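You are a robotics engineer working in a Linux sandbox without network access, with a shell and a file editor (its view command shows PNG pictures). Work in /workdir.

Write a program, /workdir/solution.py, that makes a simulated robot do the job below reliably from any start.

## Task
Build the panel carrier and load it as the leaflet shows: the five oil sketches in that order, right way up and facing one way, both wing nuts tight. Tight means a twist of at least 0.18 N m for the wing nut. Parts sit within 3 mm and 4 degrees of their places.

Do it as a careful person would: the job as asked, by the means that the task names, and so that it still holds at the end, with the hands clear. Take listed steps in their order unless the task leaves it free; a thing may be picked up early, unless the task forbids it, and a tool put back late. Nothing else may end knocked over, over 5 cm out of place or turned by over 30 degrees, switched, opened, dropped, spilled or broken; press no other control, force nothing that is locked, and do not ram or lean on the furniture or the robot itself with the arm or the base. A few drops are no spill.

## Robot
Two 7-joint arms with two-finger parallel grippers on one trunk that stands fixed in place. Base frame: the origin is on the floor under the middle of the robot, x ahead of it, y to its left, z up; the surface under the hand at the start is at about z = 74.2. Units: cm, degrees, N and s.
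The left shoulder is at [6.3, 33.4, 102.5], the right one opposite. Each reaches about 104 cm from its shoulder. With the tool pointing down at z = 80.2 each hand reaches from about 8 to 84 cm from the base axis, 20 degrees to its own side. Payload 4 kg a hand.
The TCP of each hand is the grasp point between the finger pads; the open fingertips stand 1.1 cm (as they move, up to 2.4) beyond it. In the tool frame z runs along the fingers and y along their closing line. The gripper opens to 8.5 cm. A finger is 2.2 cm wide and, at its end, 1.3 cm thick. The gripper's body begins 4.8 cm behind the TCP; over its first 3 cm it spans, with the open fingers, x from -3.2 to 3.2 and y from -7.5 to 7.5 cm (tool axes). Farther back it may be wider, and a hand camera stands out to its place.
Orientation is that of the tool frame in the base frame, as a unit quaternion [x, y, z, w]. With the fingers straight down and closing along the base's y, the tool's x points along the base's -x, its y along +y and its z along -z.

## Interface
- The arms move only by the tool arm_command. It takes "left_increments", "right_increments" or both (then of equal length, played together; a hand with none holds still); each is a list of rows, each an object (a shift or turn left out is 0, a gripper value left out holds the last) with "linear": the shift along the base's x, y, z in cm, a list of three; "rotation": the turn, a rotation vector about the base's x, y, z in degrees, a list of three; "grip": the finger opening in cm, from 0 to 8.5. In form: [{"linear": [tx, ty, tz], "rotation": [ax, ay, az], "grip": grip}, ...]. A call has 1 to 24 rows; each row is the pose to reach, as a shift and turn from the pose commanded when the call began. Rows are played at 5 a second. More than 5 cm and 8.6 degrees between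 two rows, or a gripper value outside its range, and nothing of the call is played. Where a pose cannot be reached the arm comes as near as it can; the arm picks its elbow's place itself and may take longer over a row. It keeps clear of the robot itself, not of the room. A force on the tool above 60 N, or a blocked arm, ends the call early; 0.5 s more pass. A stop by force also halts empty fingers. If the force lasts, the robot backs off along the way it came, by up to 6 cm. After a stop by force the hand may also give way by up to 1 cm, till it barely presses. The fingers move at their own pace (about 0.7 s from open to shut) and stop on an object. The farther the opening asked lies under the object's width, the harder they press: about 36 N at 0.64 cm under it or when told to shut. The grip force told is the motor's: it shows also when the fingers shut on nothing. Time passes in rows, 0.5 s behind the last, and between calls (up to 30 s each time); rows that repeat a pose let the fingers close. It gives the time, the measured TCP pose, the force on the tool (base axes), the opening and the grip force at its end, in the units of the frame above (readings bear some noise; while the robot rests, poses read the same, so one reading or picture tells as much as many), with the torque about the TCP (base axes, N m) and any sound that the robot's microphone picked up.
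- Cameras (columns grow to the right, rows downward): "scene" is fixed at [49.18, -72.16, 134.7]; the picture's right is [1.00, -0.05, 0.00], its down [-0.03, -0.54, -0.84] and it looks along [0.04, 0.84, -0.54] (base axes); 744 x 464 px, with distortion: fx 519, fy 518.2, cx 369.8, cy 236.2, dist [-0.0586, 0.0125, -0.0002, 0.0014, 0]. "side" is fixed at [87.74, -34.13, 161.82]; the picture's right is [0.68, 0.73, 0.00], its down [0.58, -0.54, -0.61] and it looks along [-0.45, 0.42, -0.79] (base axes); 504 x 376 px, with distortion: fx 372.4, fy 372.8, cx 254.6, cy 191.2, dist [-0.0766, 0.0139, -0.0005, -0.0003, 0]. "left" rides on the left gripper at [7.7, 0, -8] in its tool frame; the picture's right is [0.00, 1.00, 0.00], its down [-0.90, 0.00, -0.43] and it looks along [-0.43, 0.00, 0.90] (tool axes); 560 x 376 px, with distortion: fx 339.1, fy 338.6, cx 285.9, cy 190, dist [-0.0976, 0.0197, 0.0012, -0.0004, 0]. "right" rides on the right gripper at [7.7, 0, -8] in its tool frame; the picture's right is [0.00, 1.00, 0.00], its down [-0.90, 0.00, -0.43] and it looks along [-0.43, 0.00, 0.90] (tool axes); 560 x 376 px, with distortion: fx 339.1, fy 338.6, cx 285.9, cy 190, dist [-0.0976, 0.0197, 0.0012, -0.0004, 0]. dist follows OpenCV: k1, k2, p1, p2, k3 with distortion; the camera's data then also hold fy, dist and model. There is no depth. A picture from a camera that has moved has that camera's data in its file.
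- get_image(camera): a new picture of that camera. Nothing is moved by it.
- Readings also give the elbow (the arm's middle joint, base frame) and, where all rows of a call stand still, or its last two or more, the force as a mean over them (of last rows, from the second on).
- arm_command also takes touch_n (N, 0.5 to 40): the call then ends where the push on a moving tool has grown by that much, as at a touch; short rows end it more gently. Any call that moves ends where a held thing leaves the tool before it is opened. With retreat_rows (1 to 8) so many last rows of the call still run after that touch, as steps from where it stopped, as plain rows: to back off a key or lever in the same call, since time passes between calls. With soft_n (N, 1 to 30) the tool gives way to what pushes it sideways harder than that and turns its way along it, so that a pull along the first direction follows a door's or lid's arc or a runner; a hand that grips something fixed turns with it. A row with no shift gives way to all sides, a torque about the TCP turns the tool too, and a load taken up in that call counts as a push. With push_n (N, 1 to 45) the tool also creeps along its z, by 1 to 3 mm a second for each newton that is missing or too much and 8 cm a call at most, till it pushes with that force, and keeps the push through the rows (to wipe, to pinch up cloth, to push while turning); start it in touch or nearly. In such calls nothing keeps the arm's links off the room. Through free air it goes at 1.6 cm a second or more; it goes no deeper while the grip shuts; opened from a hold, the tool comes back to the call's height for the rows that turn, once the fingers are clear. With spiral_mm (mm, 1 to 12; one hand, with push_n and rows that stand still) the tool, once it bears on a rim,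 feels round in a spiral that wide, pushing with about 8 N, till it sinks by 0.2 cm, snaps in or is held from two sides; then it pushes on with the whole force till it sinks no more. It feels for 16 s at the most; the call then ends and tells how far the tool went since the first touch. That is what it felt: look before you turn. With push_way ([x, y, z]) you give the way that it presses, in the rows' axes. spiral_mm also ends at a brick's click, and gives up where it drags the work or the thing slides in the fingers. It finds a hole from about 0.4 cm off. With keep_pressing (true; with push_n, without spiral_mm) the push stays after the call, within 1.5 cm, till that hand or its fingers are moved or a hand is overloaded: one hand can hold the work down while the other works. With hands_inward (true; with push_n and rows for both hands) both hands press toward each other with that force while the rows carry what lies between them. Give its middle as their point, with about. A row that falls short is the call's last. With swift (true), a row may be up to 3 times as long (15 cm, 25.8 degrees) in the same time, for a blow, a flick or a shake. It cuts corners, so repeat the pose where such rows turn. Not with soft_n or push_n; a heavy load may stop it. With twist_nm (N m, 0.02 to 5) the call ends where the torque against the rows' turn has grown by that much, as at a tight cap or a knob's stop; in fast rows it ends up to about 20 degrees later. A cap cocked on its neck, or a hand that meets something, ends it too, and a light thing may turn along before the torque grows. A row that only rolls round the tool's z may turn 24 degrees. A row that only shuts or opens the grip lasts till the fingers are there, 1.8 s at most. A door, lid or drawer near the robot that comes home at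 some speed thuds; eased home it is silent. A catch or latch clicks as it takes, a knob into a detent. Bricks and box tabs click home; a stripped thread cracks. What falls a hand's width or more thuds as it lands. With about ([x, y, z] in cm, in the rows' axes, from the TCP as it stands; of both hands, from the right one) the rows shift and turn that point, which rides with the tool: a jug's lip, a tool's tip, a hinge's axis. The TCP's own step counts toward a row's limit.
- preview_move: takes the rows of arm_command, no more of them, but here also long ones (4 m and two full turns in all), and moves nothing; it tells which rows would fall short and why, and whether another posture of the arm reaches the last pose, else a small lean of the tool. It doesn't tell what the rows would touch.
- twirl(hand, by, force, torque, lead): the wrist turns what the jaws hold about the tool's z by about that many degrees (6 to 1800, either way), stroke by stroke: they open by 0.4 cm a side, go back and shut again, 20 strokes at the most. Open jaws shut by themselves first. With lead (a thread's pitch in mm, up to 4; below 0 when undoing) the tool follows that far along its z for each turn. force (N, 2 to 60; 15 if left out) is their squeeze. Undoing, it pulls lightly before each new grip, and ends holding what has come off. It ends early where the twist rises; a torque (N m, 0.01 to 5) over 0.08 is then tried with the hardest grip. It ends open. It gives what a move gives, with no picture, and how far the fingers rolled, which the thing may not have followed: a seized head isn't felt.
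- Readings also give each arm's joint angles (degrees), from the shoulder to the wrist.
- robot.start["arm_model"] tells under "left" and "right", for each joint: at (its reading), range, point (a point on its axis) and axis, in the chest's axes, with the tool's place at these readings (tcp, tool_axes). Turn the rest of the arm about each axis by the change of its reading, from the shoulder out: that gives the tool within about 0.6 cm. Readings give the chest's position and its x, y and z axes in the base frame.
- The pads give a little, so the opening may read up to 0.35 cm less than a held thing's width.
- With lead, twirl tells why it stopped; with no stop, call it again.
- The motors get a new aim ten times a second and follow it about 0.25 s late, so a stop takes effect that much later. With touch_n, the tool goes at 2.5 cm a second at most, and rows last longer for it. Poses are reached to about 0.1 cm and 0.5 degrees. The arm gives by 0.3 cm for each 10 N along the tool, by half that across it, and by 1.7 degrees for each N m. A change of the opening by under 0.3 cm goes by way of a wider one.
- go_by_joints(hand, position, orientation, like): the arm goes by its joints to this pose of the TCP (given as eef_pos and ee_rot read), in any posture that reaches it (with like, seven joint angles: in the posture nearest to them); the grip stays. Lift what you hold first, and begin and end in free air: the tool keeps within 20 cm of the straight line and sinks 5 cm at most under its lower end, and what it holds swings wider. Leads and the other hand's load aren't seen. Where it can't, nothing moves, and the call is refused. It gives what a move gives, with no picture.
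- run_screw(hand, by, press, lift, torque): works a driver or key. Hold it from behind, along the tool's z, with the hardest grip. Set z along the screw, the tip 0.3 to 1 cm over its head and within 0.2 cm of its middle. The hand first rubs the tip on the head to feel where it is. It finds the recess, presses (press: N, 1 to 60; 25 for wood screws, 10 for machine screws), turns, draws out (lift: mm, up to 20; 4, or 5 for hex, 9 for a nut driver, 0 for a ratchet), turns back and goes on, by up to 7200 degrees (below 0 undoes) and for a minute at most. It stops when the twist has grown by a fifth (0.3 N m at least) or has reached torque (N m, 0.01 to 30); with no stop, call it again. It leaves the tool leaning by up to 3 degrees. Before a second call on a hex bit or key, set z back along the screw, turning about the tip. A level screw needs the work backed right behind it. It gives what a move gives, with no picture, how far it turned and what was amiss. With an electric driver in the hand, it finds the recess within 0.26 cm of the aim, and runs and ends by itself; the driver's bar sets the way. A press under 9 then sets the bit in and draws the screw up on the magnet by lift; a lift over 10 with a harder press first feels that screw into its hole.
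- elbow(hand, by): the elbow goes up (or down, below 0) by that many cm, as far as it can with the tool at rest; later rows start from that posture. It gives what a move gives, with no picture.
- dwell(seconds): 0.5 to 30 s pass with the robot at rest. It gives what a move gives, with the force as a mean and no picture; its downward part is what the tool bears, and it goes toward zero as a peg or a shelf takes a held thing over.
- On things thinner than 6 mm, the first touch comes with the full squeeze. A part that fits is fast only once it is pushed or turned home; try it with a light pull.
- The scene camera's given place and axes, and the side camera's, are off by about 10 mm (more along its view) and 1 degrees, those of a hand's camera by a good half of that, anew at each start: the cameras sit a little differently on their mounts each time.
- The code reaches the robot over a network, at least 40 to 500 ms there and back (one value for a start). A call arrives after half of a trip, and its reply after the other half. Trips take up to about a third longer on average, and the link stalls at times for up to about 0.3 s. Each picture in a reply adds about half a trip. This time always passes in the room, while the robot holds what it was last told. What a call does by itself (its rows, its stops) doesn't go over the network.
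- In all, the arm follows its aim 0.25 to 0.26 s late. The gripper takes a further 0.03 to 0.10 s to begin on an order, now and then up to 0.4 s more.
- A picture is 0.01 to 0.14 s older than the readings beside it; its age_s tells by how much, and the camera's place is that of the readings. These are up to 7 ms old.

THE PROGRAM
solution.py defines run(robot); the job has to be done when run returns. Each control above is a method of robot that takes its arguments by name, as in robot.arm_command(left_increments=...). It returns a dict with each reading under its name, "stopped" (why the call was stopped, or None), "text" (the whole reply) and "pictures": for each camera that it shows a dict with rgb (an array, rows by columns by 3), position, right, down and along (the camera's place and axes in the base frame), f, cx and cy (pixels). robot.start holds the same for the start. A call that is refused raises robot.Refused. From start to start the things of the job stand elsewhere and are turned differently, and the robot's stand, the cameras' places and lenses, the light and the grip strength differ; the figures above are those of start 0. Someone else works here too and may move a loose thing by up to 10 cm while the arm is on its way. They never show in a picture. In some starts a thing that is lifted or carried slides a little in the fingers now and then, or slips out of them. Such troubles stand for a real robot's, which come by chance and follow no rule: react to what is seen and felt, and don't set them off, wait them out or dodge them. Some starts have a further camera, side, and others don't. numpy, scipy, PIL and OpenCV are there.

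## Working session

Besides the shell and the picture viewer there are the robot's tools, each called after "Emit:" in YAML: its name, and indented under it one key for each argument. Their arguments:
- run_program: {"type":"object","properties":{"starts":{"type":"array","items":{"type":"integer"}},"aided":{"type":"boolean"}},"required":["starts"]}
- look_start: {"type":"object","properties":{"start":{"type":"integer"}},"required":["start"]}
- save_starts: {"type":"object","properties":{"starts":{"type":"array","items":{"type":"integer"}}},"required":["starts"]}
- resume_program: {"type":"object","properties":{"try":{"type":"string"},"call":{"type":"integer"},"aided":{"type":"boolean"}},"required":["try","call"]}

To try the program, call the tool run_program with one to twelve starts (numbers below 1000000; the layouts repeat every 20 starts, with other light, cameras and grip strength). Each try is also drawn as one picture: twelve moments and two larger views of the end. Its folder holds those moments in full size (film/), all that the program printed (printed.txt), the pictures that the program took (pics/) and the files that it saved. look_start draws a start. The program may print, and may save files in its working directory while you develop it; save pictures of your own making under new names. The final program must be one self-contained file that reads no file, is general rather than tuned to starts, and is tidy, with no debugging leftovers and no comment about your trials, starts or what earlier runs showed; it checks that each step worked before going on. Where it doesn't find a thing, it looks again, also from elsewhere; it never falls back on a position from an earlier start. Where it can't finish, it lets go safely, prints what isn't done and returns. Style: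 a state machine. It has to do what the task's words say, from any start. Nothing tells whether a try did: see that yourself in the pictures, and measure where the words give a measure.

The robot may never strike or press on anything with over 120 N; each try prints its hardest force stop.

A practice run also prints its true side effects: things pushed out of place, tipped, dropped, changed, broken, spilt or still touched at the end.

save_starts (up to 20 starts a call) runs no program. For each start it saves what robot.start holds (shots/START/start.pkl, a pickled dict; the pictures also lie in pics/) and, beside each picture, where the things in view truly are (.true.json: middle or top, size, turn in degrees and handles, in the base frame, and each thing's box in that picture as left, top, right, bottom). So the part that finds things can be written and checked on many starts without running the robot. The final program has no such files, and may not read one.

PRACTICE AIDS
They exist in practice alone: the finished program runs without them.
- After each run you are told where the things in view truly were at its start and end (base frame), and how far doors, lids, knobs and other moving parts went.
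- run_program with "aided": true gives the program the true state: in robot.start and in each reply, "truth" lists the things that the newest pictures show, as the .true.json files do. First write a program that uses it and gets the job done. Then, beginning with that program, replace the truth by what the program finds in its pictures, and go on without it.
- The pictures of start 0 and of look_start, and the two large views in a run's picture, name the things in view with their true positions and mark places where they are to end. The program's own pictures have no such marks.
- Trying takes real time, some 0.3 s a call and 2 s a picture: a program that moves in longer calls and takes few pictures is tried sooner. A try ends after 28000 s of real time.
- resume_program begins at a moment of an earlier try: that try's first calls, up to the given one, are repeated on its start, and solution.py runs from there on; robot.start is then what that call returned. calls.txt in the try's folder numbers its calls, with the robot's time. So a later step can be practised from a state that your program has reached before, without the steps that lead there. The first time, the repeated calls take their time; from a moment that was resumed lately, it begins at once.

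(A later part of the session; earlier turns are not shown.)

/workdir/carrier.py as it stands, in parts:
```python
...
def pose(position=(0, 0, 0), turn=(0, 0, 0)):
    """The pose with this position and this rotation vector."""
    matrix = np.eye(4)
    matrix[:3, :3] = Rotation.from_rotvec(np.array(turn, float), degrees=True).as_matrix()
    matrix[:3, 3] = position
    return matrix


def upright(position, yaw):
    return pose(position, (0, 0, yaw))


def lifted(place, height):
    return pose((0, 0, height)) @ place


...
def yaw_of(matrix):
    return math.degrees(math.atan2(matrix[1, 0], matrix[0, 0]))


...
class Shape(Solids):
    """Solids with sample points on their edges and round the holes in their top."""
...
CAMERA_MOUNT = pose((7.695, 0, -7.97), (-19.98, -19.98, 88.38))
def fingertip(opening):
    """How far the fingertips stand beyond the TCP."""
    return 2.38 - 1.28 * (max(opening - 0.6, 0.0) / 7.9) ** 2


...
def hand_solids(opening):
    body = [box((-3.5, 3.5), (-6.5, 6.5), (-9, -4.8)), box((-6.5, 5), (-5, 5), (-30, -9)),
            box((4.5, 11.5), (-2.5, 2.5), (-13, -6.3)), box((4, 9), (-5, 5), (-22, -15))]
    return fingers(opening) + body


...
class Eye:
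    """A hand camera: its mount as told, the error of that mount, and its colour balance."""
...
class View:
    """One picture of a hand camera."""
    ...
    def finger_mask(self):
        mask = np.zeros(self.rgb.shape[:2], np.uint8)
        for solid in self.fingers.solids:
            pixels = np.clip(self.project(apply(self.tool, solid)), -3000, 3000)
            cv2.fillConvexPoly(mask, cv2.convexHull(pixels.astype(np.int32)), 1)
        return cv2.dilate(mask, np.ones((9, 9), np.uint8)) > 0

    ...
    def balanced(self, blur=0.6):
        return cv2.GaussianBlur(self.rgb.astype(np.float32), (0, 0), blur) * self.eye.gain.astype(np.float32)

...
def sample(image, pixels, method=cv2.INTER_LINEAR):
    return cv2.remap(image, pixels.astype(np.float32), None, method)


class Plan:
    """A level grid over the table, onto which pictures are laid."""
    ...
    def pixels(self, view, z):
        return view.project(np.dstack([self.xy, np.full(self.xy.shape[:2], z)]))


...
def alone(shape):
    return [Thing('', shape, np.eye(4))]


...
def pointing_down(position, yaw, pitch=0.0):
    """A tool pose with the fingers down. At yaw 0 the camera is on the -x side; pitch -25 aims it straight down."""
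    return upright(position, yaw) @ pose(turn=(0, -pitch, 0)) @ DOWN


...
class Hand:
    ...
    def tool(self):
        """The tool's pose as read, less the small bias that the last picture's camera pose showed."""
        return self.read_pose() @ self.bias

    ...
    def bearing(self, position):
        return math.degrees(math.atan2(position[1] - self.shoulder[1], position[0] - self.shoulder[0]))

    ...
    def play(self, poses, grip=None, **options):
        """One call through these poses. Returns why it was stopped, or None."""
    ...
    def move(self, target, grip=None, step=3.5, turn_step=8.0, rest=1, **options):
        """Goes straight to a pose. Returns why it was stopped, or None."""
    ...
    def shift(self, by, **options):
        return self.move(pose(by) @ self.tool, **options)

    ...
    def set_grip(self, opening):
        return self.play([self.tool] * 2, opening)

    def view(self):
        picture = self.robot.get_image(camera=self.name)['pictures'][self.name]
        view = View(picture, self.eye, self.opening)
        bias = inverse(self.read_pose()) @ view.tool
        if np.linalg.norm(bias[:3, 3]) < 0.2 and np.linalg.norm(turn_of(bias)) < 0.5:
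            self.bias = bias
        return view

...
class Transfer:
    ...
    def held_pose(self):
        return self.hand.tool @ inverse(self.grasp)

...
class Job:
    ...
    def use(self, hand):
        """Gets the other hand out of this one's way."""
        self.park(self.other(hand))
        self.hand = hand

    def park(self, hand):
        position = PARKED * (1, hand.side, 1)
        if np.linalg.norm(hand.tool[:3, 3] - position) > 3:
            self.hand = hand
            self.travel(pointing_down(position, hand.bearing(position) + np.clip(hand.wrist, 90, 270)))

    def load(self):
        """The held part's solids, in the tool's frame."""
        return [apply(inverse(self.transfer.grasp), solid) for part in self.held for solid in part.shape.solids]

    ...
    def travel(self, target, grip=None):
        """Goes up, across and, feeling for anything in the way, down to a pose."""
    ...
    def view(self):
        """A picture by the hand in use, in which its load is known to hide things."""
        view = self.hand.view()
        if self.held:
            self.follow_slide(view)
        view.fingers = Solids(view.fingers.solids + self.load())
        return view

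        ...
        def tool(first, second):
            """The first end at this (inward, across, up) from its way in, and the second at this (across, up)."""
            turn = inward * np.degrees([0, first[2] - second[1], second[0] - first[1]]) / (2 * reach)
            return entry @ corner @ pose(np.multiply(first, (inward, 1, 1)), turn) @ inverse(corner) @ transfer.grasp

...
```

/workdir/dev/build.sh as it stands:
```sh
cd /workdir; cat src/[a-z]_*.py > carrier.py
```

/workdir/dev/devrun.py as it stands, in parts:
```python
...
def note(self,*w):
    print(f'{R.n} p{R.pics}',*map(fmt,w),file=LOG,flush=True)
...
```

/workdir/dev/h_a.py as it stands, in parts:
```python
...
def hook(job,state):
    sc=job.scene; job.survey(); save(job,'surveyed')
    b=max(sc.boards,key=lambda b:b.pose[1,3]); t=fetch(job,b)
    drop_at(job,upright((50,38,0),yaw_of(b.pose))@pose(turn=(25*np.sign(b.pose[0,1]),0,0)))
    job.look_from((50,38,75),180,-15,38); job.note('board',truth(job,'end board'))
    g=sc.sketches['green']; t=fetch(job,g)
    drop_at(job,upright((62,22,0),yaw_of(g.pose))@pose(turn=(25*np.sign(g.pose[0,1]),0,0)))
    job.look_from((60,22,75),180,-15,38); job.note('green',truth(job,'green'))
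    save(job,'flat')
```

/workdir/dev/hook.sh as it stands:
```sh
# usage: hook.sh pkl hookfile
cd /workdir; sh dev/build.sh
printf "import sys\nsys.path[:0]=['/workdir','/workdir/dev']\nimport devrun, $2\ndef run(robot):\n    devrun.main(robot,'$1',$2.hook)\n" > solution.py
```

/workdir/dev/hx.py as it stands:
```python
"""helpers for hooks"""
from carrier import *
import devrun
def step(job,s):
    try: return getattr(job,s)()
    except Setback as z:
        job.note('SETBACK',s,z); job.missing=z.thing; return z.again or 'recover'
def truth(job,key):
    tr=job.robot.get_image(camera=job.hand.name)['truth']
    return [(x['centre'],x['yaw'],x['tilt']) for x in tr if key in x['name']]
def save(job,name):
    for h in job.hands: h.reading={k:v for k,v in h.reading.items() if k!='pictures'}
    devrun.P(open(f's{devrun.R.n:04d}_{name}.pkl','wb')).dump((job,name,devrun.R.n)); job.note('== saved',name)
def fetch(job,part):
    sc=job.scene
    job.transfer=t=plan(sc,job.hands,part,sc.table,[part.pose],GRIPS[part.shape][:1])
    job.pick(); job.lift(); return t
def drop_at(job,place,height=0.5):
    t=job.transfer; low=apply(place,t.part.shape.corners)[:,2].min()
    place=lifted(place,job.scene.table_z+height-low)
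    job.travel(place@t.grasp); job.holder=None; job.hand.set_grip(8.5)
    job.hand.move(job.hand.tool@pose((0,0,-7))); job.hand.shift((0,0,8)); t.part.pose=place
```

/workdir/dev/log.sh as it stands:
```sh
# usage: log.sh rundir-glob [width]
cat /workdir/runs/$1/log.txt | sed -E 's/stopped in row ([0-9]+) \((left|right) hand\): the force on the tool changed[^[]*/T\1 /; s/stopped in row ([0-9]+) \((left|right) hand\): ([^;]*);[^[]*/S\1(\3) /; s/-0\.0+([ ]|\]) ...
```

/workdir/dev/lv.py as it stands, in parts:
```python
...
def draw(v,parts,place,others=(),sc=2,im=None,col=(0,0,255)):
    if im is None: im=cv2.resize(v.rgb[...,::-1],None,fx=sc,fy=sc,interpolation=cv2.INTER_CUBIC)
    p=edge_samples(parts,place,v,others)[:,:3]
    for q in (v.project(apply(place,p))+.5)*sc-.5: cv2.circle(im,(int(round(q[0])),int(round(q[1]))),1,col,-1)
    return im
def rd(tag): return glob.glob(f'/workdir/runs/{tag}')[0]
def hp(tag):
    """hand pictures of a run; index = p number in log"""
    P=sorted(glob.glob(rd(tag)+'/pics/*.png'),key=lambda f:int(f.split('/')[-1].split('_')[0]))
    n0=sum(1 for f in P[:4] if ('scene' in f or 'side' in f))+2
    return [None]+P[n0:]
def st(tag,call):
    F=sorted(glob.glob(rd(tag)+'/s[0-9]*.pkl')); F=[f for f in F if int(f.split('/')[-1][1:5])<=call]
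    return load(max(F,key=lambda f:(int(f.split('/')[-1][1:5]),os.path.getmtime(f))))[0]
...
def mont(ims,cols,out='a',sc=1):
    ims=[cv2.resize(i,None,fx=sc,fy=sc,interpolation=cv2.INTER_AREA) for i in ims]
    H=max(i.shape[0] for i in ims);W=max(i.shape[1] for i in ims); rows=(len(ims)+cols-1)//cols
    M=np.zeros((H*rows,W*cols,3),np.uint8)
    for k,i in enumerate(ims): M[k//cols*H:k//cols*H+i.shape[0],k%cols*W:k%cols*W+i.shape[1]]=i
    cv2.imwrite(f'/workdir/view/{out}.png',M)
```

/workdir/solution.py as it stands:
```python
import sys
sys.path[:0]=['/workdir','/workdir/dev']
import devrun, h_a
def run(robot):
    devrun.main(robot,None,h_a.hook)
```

```bash
cd /workdir; sh dev/log.sh 038_start28 | tail -22; cd dev; python -c "
from lv import *
P=hp('038_start28'); print(len(P))
mont([cv2.imread(P[k]) for k in (-5,-4,-3,-1)],2)"
```

```text
30 p14 == pick t=58 real=82
32 p15 loose board [-0.03 -0.01 0 | 0 0.0 0] 0.93 0.97
32 p15 facing None
35 p16 loose board [0.01 -0.01 0 | 0 0.0 0.1] 0.94 0.96
35 p16 loose board [0 0 0.00 | 0 0.0 -0.1] 0.93 0.97
38 p16 gripped 2.40 29.60 [-0.09 0.03 0 | -0.4 0.1 -0.1]
39 p17 held [-0.02 0.02 -0.01 | 0.5 0 0] 0.88 0.82
39 p17 == lift t=102 real=110
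40 p17 lifted None [ 0.9  1.2 -1.4] 29.90
49 p19 board [([44.4, 10.6, 79.6], 88.0, 0), ([47.7, 44.2, 75.4], -70.0, 90)]
49 p19 == pick t=125 real=135
52 p20 loose green [0.02 0.05 0 | 0 0.0 0.2] 0.80 0.70
52 p20 facing 0.78
55 p21 loose green [-0.05 -0.01 0 | 0 0.0 -0.1] 0.81 0.25
55 p21 loose green [0.04 0 0 | 0 0.0 0] 0.78 0.53
58 p21 gripped 0.38 26.30 [0.05 -0.03 0.06 | 0 0.3 0.2]
59 p22 held [-0.06 -0.02 0 | 0.1 0 0.0] 0.78 0.24
59 p22 == lift t=142 real=148
60 p22 lifted None [ 0.2  0.4 -1. ] 26.40
69 p24 green [([58.8, 21.4, 75.3], -72.0, 88)]
69 p24 == saved flat
69 p24 == end t=169 real=177
25
```

View /workdir/view/a.png

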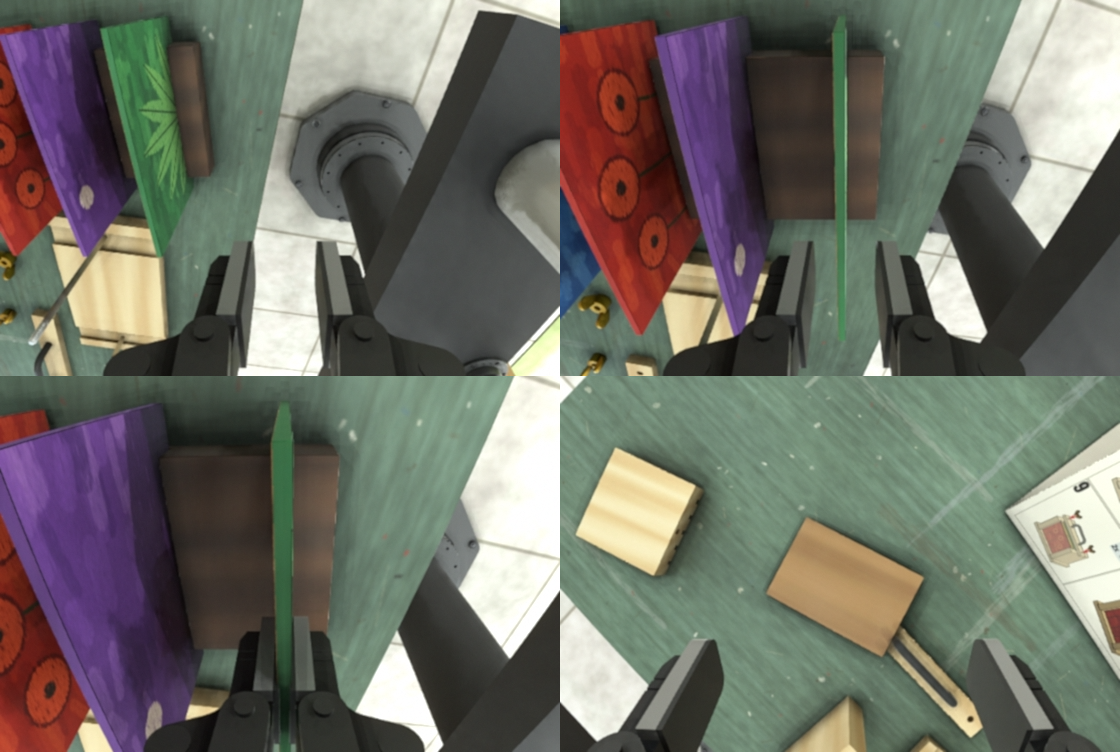

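```bash
cd /workdir; cat > dev/h_b.py <<'E'
from hx import *
def hook(job,state):
    sc=job.scene; h=job.hands[1]; job.use(h)
    for key,c,top,moves in (('green',(58.8,21.4),75.5,[((0,6,0),0),((0,0,0),-30)]),('end board',(47.7,44.2),76.6,[((0,6,0),0),((0,0,0),-30),((5,0,0),0)]),('table',(60,50),74.2,[((0,5,0),0)])):
        job.travel(pointing_down((*c,top+fingertip(4)+1.5),h.bearing(c)+180),4)
        job.note('touch',h.shift((0,0,-3),step=0.2,touch_n=3),h.tool,h.force)
        for sh,turn in moves:
            T=h.tool
            poses=[pose(np.array(sh)*s)@T@upright((0,0,0),-turn*s) for s in np.r_[0,0,0,np.linspace(0,1,14)]]
            r=h.play(poses,push_n=6,push_way=[0,0,-1])
            job.note('drag',key,sh,turn,r,h.tool,h.force,h.torque,h.opening,truth(job,key))
        h.shift((0,0,4)); job.note('after',h.force,truth(job,key))
    # pictures of the left hand by the right one
    job.travel(pointing_down((48,12,100),180),0); 
    r=job.hands[0]; job.hand=r
    for g,yaw in ((0,180),(0,270),(8.5,270),(4,270),(4,140)):
        job.hand=h; h.move(pointing_down((48,12,100),yaw),grip=g,rest=3)
        job.hand=r
        T=pose((48,-22,112))@pose(turn=(60,0,0))@pointing_down((0,0,0),270)
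        job.note('view',r.move(T,grip=8.5,rest=2),r.tool); r.view(); job.note('left',repr(h.tool.tolist()),h.opening)
E
sh dev/hook.sh /workdir/runs/038_start28/s0069_flat.pkl h_b
```

```text
(no output)
```

Emit:
resume_program:
  try: "038_start28"
  call: 69
  aided: true

```text
start 28: the program ran to its end; ended at 276 s after 48 calls; force stops 0; side effects: none; picture: runs/039_start28/film.png
truly, at the start (base frame, cm): carrier base middle [48.1, -9.4, 81.3], turned -87.0 degrees; grooved end board middle [44.4, 10.6, 79.6], turned 88.0 degrees; grooved end board middle [44.8, 26.5, 79.6], turned -71.0 degrees; purple oil sketch middle [46.9, -31.7, 79.8], turned -78.0 degrees; blue oil sketch middle [57.9, -29.3, 79.8], turned -78.0 degrees; green oil sketch middle [41.4, -32.9, 79.8], turned -78.0 degrees; yellow oil sketch middle [63.3, -28.1, 79.8], turned -78.0 degrees; red oil sketch middle [52.4, -30.5, 79.8], turned -78.0 degrees; carrying handle middle [58.6, 8.4, 76.7], turned 89.0 degrees; wing nut middle [63.7, -0.1, 75.3], turned -137.0 degrees; wing nut middle [61.2, -11.0, 75.3], turned 117.0 degrees; slotted drying stand middle [52.4, -30.5, 75.4], turned -78.0 degrees; leaflet middle [85.0, -7.8, 87.5], turned -98.0 degrees
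truly, at the end (base frame, cm): carrier base middle [48.1, -9.4, 81.3], turned -87.0 degrees; grooved end board middle [44.4, 10.6, 79.6], turned 88.0 degrees; grooved end board middle [52.2, 49.7, 75.4], turned 15.0 degrees; purple oil sketch middle [46.9, -31.7, 79.8], turned -78.0 degrees; blue oil sketch middle [57.9, -29.3, 79.8], turned -78.0 degrees; green oil sketch middle [57.9, 27.5, 74.4], turned -76.0 degrees; yellow oil sketch middle [63.3, -28.1, 79.8], turned -78.0 degrees; red oil sketch middle [52.4, -30.5, 79.8], turned -78.0 degrees; carrying handle middle [58.5, 8.4, 76.7], turned 89.0 degrees; wing nut middle [63.7, -0.1, 75.3], turned -137.0 degrees; wing nut middle [61.2, -11.0, 75.3], turned 117.0 degrees; slotted drying stand middle [52.4, -30.5, 75.4], turned -78.0 degrees; leaflet middle [85.0, -7.8, 87.5], turned -98.0 degrees
```

```bash
cd /workdir; sh dev/log.sh 039_start28 260 | grep -v left; cd dev; python -c "
from lv import *
import re,ast
job=st('038_start28',69)
P=sorted(glob.glob(rd('039_start28')+'/pics/*right.png'))[-5:]
L=[l for l in open(rd('039_start28')+'/log.txt') if ' left ' in l and '[[' in l]
ims=[]
for f,l in zip(P,L):
    T=np.array(ast.literal_eval(l[l.index('[['):l.rindex(']]')+2])); o=float(l.split()[-1])
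    v=view(f,job,8.5); ims.append(draw(v,alone(Shape(hand_solids(o))),T,sc=2))
mont([i[:560,280:900] for i in ims[:4]],2)"
```

```text
69 p0 resume diff [-0.03 0.02 0.04 | 0 -0.1 0]
69 p0 resume diff [-0.03 0.02 -0.04 | 0.1 -0.1 -0.4]
74 p0 touch T7 [58.97 21.26 78.08 | -178.7 20.5 -0.4] [-0.8  1.1  2.3]
76 p1 drag green (0 6 0) 0 None [58.93 27.25 77.30 | -178.7 20.7 -0.5] [ 0.8 -0.1  1.1] [ 0.03 -0.02  0.01] 3.98 [([58.3, 26.9, 74.4], -74.0, 90)]
78 p2 drag green (0 0 0) -30 None [59.14 27.14 76.83 | 167.4 -66.1 0.2] [ 0.3 -2.5  7.6] [-0.11  0.14  0.08] 4.04 [([57.9, 27.5, 74.4], -76.0, 90)]
80 p3 after [0.2 0.5 0. ] [([57.9, 27.5, 74.4], -76.0, 90)]
84 p3 touch T9 [47.75 44.20 78.85 | -178.5 -22.1 0.5] [-0.8  0.9  0. ]
86 p4 drag end board (0 6 0) 0 None [47.84 50.30 78.83 | 178.6 22.1 -0.2] [ 0.2 -0.3  5.4] [-0.08 -0.04  0.  ] 4.03 [([44.4, 10.6, 79.6], 88.0, 0), ([47.4, 49.6, 75.4], -19.0, 90)]
88 p5 drag end board (0 0 0) -30 None [47.84 50.18 78.84 | 178.3 -24.6 0] [0.  0.1 4.5] [0.06 0.   0.04] 4.03 [([44.4, 10.6, 79.6], 88.0, 0), ([47.4, 49.6, 75.4], 44.0, 90)]
90 p6 drag end board (5 0 0) 0 None [52.83 50.23 78.82 | 178.2 -25.4 -0.2] [-1.5  0.8  6.6] [-0.03  0.06  0.  ] 4.01 [([44.4, 10.6, 79.6], 88.0, 0), ([52.2, 49.7, 75.4], 7.0, 90)]
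92 p7 after [-1.5  0.1  0.4] [([44.4, 10.6, 79.6], 88.0, 0), ([52.2, 49.7, 75.4], 15.0, 90)]
96 p7 touch T9 [60.14 49.91 76.45 | -177.7 -26.8 -0.2] [-0.5 -0.2  0.4]
98 p8 drag table (0 5 0) 0 None [60.14 54.65 76.42 | 178.0 26.6 0.2] [-0.7 -3.8  8.1] [-0.07  0.05 -0.01] 4.07 []
100 p9 after [ 0.4  0.4 -0.2] []
104 p9 view None [48.26 -21.97 112.07 | -90.8 -90.5 -52.6]
107 p10 view None [47.87 -21.99 111.93 | -90.3 -90.9 -52.2]
110 p11 view None [48.00 -22.01 112.04 | -91.0 -90.9 -52.5]
113 p12 view None [47.99 -22.00 112.01 | -90.9 -90.6 -52.5]
116 p13 view None [47.99 -22.03 111.94 | -90.8 -90.5 -52.5]
117 p14 == end t=275 real=203
```

View /workdir/view/a.png

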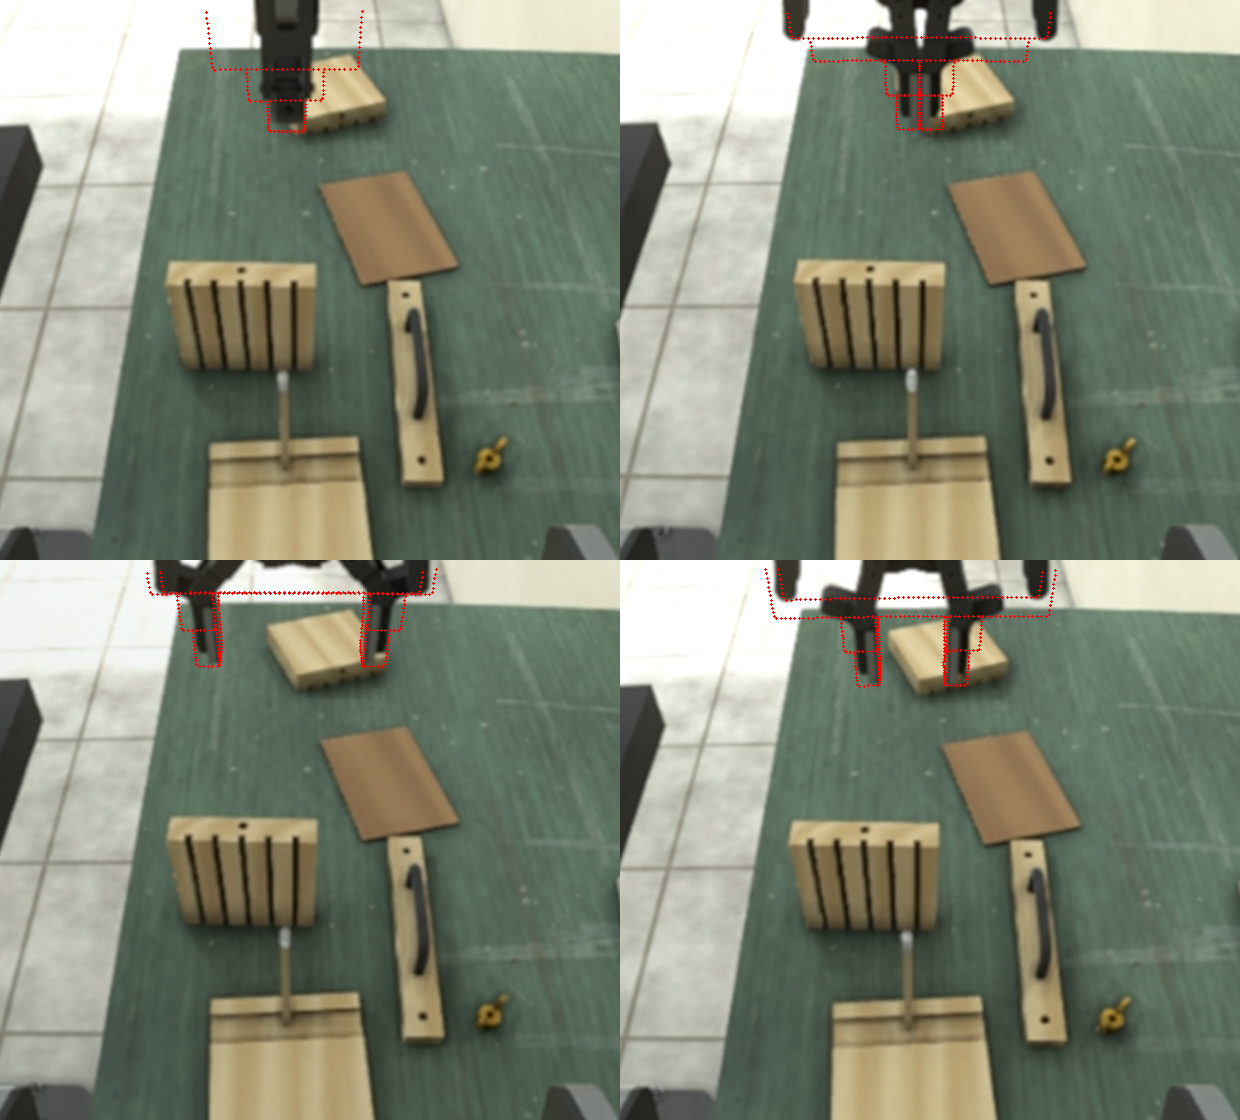

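```bash
cd /workdir/dev; cat > plat.py <<'E'
from lv import *
def mosaic(tag):
    job=load(sorted(glob.glob(rd(tag)+'/s*_choose.pkl')+glob.glob(rd(tag)+'/s*_surveyed.pkl'))[0])[0]
    P=hp(tag)[1:15]; V=[view(f,job,8.5) for f in P]
    pl=Plan((-15,-95),(100,105),0.25); S=[]
    for v in V:
        px=pl.pixels(v,job.scene.table_z); ok=sample((~v.finger_mask()).astype(np.float32),px)>.99
        im=sample(v.balanced(),px); im[~ok]=np.nan; S.append(im)
    M=np.nan_to_num(np.nanmedian(S,0)).clip(0,255).astype(np.uint8)[...,::-1].copy()
    for x in range(0,100,10): M[int((x+15)*4),::4]=(0,0,255)
    for y in range(-90,100,10): M[::4,int((y+95)*4)]=(0,0,255) if y else (255,0,0)
    return M[::-1,::-1].copy()
import warnings; warnings.simplefilter('ignore')
mont([mosaic(t) for t in ('036_start28','036_start29','035_start12','035_start10')],2,sc=0.85)
E
python plat.py
```

```text
(no output)
```

View /workdir/view/a.png

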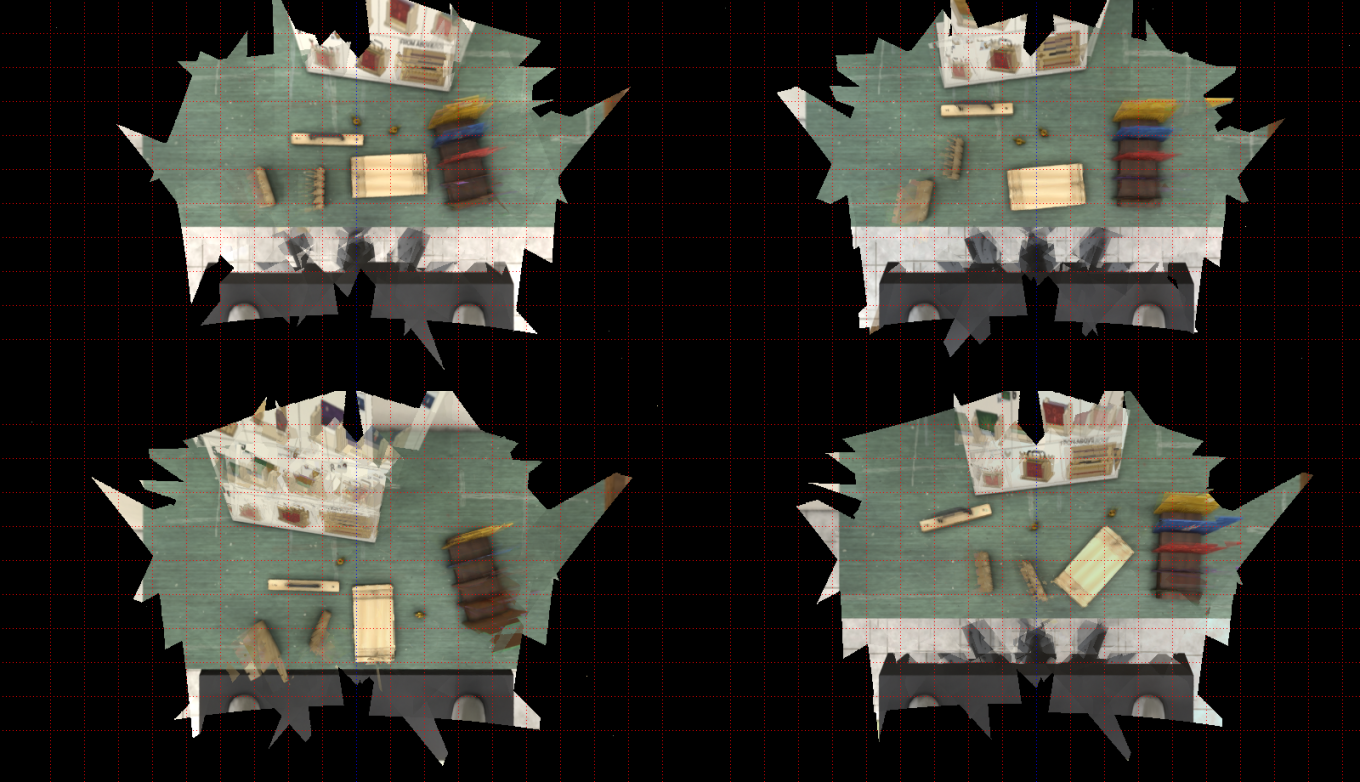

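```bash
cd /workdir/dev; cat > plat2.py <<'E'
from lv import *
import pickle
for i in range(20):
    s=pickle.load(open(f'/workdir/shots/{i}/start.pkl','rb')); out=[]
    T=[x for f in glob.glob(f'/workdir/shots/{i}/pics/*.true.json') for x in (lambda d:d if isinstance(d,list) else d.get('things',d.get('truth',[])))(json.load(open(f)))]
    tz=min(x['foot_top_z'][0] for x in T if 'foot_top_z' in x)
    pl=Plan((0,-100),(110,100),0.5); G=[];S=[]
    for n,p in s['pictures'].items():
        e=Eye(CAMERA_MOUNT); v=View(p,e,8.5); px=pl.pixels(v,tz); im=sample(v.rgb.astype(np.float32),px)
        g=(im[...,1]>im[...,0]*1.07)&(im[...,1]>im[...,2]*1.03)
        G.append(cv2.morphologyEx(g.astype(np.uint8),cv2.MORPH_OPEN,np.ones((5,5))))
    G=np.max(G,0); n,lab,stt,_=cv2.connectedComponentsWithStats(G); G=lab==1+np.argmax(stt[1:,4])
    xs=np.where(G.sum(1)>25)[0]; ys=np.where(G.sum(0)>15)[0]
    print(i,'z',tz,'x',xs[0]*.5,xs[-1]*.5,'y',ys[0]*.5-100,ys[-1]*.5-100,'chest',np.round(s['chest position'],1))
E
python plat2.py
```

```text
0 z 74.2 x 30.0 102.0 y -56.5 77.0 chest [ -0.    0.  102.5]
1 z 74.2 x 28.5 98.5 y -65.0 76.0 chest [  0.    0.  102.5]
2 z 74.2 x 18.5 94.0 y -78.0 58.5 chest [ -0.   -0.  102.5]
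3 z 74.2 x 30.0 100.5 y -73.0 66.0 chest [  0.    0.  102.5]
4 z 74.2 x 33.0 103.5 y -63.0 74.5 chest [ -0.   -0.  102.5]
5 z 74.2 x 22.5 93.0 y -67.5 76.5 chest [  0.   -0.  102.5]
6 z 74.2 x 23.0 105.0 y -78.0 70.5 chest [  0.    0.  102.5]
7 z 74.2 x 27.5 98.0 y -67.5 67.5 chest [ -0.    0.  102.5]
8 z 74.2 x 34.0 103.5 y -72.5 63.0 chest [  0.    0.  102.5]
9 z 74.2 x 31.0 103.5 y -69.0 68.0 chest [  0.   -0.  102.5]
10 z 74.2 x 32.5 102.0 y -78.0 57.0 chest [ -0.   -0.  102.5]
11 z 74.2 x 37.5 108.0 y -73.0 66.0 chest [ -0.    0.  102.5]
12 z 74.2 x 17.0 88.0 y -74.0 62.5 chest [ -0.    0.  102.5]
13 z 74.2 x 22.5 95.0 y -58.0 76.0 chest [ -0.    0.  102.5]
14 z 74.2 x 17.0 87.5 y -72.0 62.5 chest [  0.   -0.  102.5]
15 z 74.2 x 32.5 102.5 y -77.5 57.5 chest [  0.    0.  102.5]
16 z 74.2 x 33.5 103.0 y -69.0 66.5 chest [  0.    0.  102.5]
17 z 74.2 x 37.5 109.5 y -69.5 63.0 chest [  0.    0.  102.5]
18 z 74.2 x 34.5 101.5 y -13.0 72.0 chest [ -0.   -0.  102.5]
19 z 74.2 x 28.0 106.5 y -73.0 74.5 chest [  0.   -0.  102.5]
```

```bash
cd /workdir; python -c "
import pickle
s=pickle.load(open('shots/0/start.pkl','rb')); print(s['arm_model']['left']['range'])"
cat > dev/h_c.py <<'E'
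from hx import *
def hook(job,state):
    sc=job.scene
    h=job.hands[1]; r=job.hands[0]
    job.use(h); job.travel(pointing_down((48,16,96),180),5)
    for yaw in (180,270):
        job.hand=h; h.move(pointing_down((48,16,96),yaw),rest=3)
        job.hand=r
        T=pose((48,-22,114))@pose(turn=(75,0,0))@pointing_down((0,0,0),90)
        job.note('view',r.move(T,grip=8.5,rest=2),r.tool); r.view(); job.note('left',repr(h.tool.tolist()),h.opening)
    job.park(r); job.park(h)
    g=sc.sketches['green']; t=fetch(job,g); h=job.hand
    place=upright((50,-52,sc.table_z),yaw_of(g.pose))
    for tilt in (0,1.0,-1.5,2.0):
        P=place@pose(turn=(tilt,0,0))
        job.travel(lifted(P,1.0)@t.grasp)
        job.note('touch',h.shift((0,0,-2),step=0.15,touch_n=1.5),t.held_pose()); T=h.tool
        h.set_grip(2.2); h.shift((0,0,5),step=1); job.robot.dwell(seconds=5)
        tr=truth(job,'green'); job.note('stands?',tilt,tr)
        if tr[0][2]>5: break
        h.move(T,step=0.5); h.set_grip(0); h.shift((0,0,2))
E
sh dev/hook.sh /workdir/runs/038_start28/s0030_surveyed.pkl h_c
```

```text
[[-175.0, 175.0], [-126.0, 126.0], [-175.0, 175.0], [2.0, 145.0], [-175.0, 175.0], [-117.0, 117.0], [-175.0, 175.0]]
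```

Emit:
resume_program:
  try: "038_start28"
  call: 30
  aided: true

```text
start 28: the program ran to its end; ended at 122 s after 27 calls; force stops 0; side effects: none; picture: runs/040_start28/film.png
truly, at the start (base frame, cm): carrier base middle [48.1, -9.4, 81.3], turned -87.0 degrees; grooved end board middle [44.4, 10.6, 79.6], turned 88.0 degrees; grooved end board middle [44.8, 26.5, 79.6], turned -71.0 degrees; purple oil sketch middle [46.9, -31.7, 79.8], turned -78.0 degrees; blue oil sketch middle [57.9, -29.3, 79.8], turned -78.0 degrees; green oil sketch middle [41.4, -32.9, 79.8], turned -78.0 degrees; yellow oil sketch middle [63.3, -28.1, 79.8], turned -78.0 degrees; red oil sketch middle [52.4, -30.5, 79.8], turned -78.0 degrees; carrying handle middle [58.6, 8.4, 76.7], turned 89.0 degrees; wing nut middle [63.7, -0.1, 75.3], turned -137.0 degrees; wing nut middle [61.2, -11.0, 75.3], turned 117.0 degrees; slotted drying stand middle [52.4, -30.5, 75.4], turned -78.0 degrees; leaflet middle [85.0, -7.8, 87.5], turned -98.0 degrees
truly, at the end (base frame, cm): carrier base middle [48.1, -9.4, 81.3], turned -87.0 degrees; grooved end board middle [44.4, 10.6, 79.6], turned 88.0 degrees; grooved end board middle [44.8, 26.5, 79.6], turned -71.0 degrees; purple oil sketch middle [46.9, -31.7, 79.8], turned -78.0 degrees; blue oil sketch middle [57.9, -29.3, 79.8], turned -78.0 degrees; green oil sketch middle [55.5, -50.8, 74.4], turned -78.0 degrees; yellow oil sketch middle [63.3, -28.1, 79.8], turned -78.0 degrees; red oil sketch middle [52.4, -30.5, 79.8], turned -78.0 degrees; carrying handle middle [58.6, 8.4, 76.7], turned 89.0 degrees; wing nut middle [63.7, -0.1, 75.3], turned -137.0 degrees; wing nut middle [61.2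, -11.0, 75.3], turned 117.0 degrees; slotted drying stand middle [52.4, -30.5, 75.4], turned -78.0 degrees
```

```bash
cd /workdir; sh dev/log.sh 040_start28 260 | grep -E 'touch|stands|view|Error|File'; cd dev; python -c "
from lv import *
import re,ast
job=st('038_start28',69)
P=sorted(glob.glob(rd('040_start28')+'/pics/*right.png'))
P=[p for p in P if '000_' not in p][:2]
L=[l for l in open(rd('040_start28')+'/log.txt') if ' left ' in l and '[[' in l]
ims=[]
for f,l in zip(P,L):
    T=np.array(ast.literal_eval(l[l.index('[['):l.rindex(']]')+2])); o=float(l.split()[-1])
    v=view(f,job,8.5); ims.append(draw(v,alone(Shape(hand_solids(o))),T,sc=2))
mont([i[:,250:900] for i in ims[:4]],2)"
```

```text
33 p0 view None [48.02 -22.07 114.09 | -79.9 80.3 61.4]
36 p1 view None [47.98 -21.95 114.03 | -80.2 80.2 61.7]
53 p5 touch T10 [50.04 -51.94 74.26 | 0 0.1 -77.6]
57 p6 stands? 0 [([55.5, -50.8, 74.4], -78.0, 90)]
```

View /workdir/view/a.png

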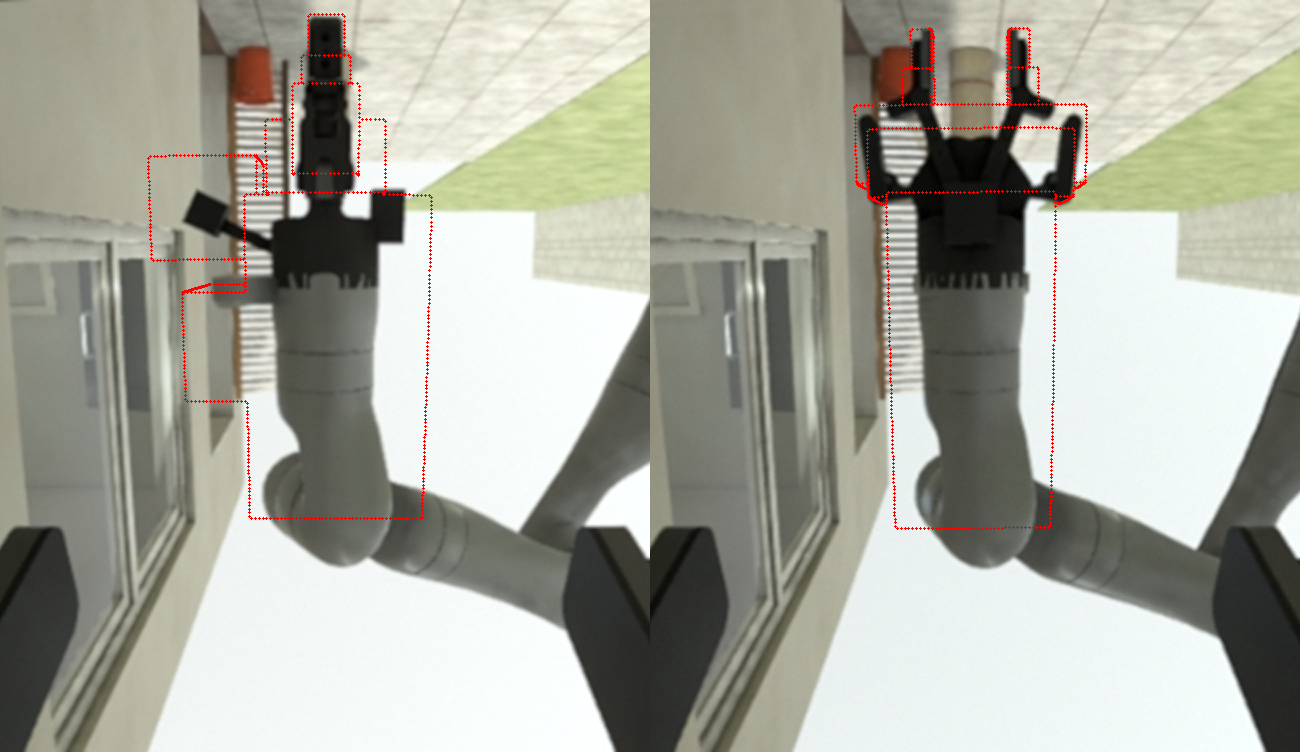

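```bash
cd /workdir; ls; ls dev src; wc -l src/*.py; cat dev/final.sh dev/build.sh; ls runs | tail -20; df -h . | tail -1
```

```text
__pycache__
carrier.py
dev
pics
runs
shots
solution.py
src
start0
view
dev:
__pycache__
build.sh
cal0.py
cal1.py
col.py
col2.py
cue1.py
dbg.py
devrun.py
dims.py
dims1.py
ed.py
f_job_old.py
face1.py
face2.py
final.sh
find1.py
find2.py
find3.py
find4.py
find5.py
h_a.py
h_b.py
h_c.py
h_ins.py
h_push.py
heldtruth.py
hook.sh
hook0.sh
hx.py
ins.py
insres.py
leaf1.py
log.sh
lost.py
lv.py
m.py
meas0.py
mock.py
mont.py
pickfit.py
plan1.py
plat.py
plat2.py
reach.py
slide1.py
slide2.py
slide3.py
slide4.py
slide5.py
src_v1
src_v2
src_v3
src_v4
src_v5
survey_solution.py
sv0.pkl
sv1.pkl
sv10.pkl
sv11.pkl
sv12.pkl
sv14.pkl
sv15.pkl
sv16.pkl
sv17.pkl
sv19.pkl
sv2.pkl
sv3.pkl
sv4.pkl
sv6.pkl
sv8.pkl
t1.py
t2.py
t3.py
t4.py
t5.py
t6.py
tight.py
tr.py
truth.py
usedev.sh
yerr.py
yerr2.py
z1.py

src:
a_geometry.py
b_parts.py
c_vision.py
d_hand.py
e_scene.py
f_plan.py
g_job.py
  163 src/a_geometry.py
   87 src/b_parts.py
  393 src/c_vision.py
  158 src/d_hand.py
  186 src/e_scene.py
  179 src/f_plan.py
  611 src/g_job.py
 1777 total
cd /workdir; cat src/[a-z]_*.py | grep -v 'self\.note(' > solution.py; python -m py_compile solution.py && wc -l solution.py
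cd /workdir; cat src/[a-z]_*.py > carrier.py
030_start22
030_start23
030_start24
030_start25
030_start26
031_start26
032_start26
033_start26
034_start26
035_start10
035_start12
036_start28
036_start29
037_start30
037_start31
037_start32
037_start33
038_start28
039_start28
040_start28
/dev/vda        252G  2.8G   79G   4% /
```

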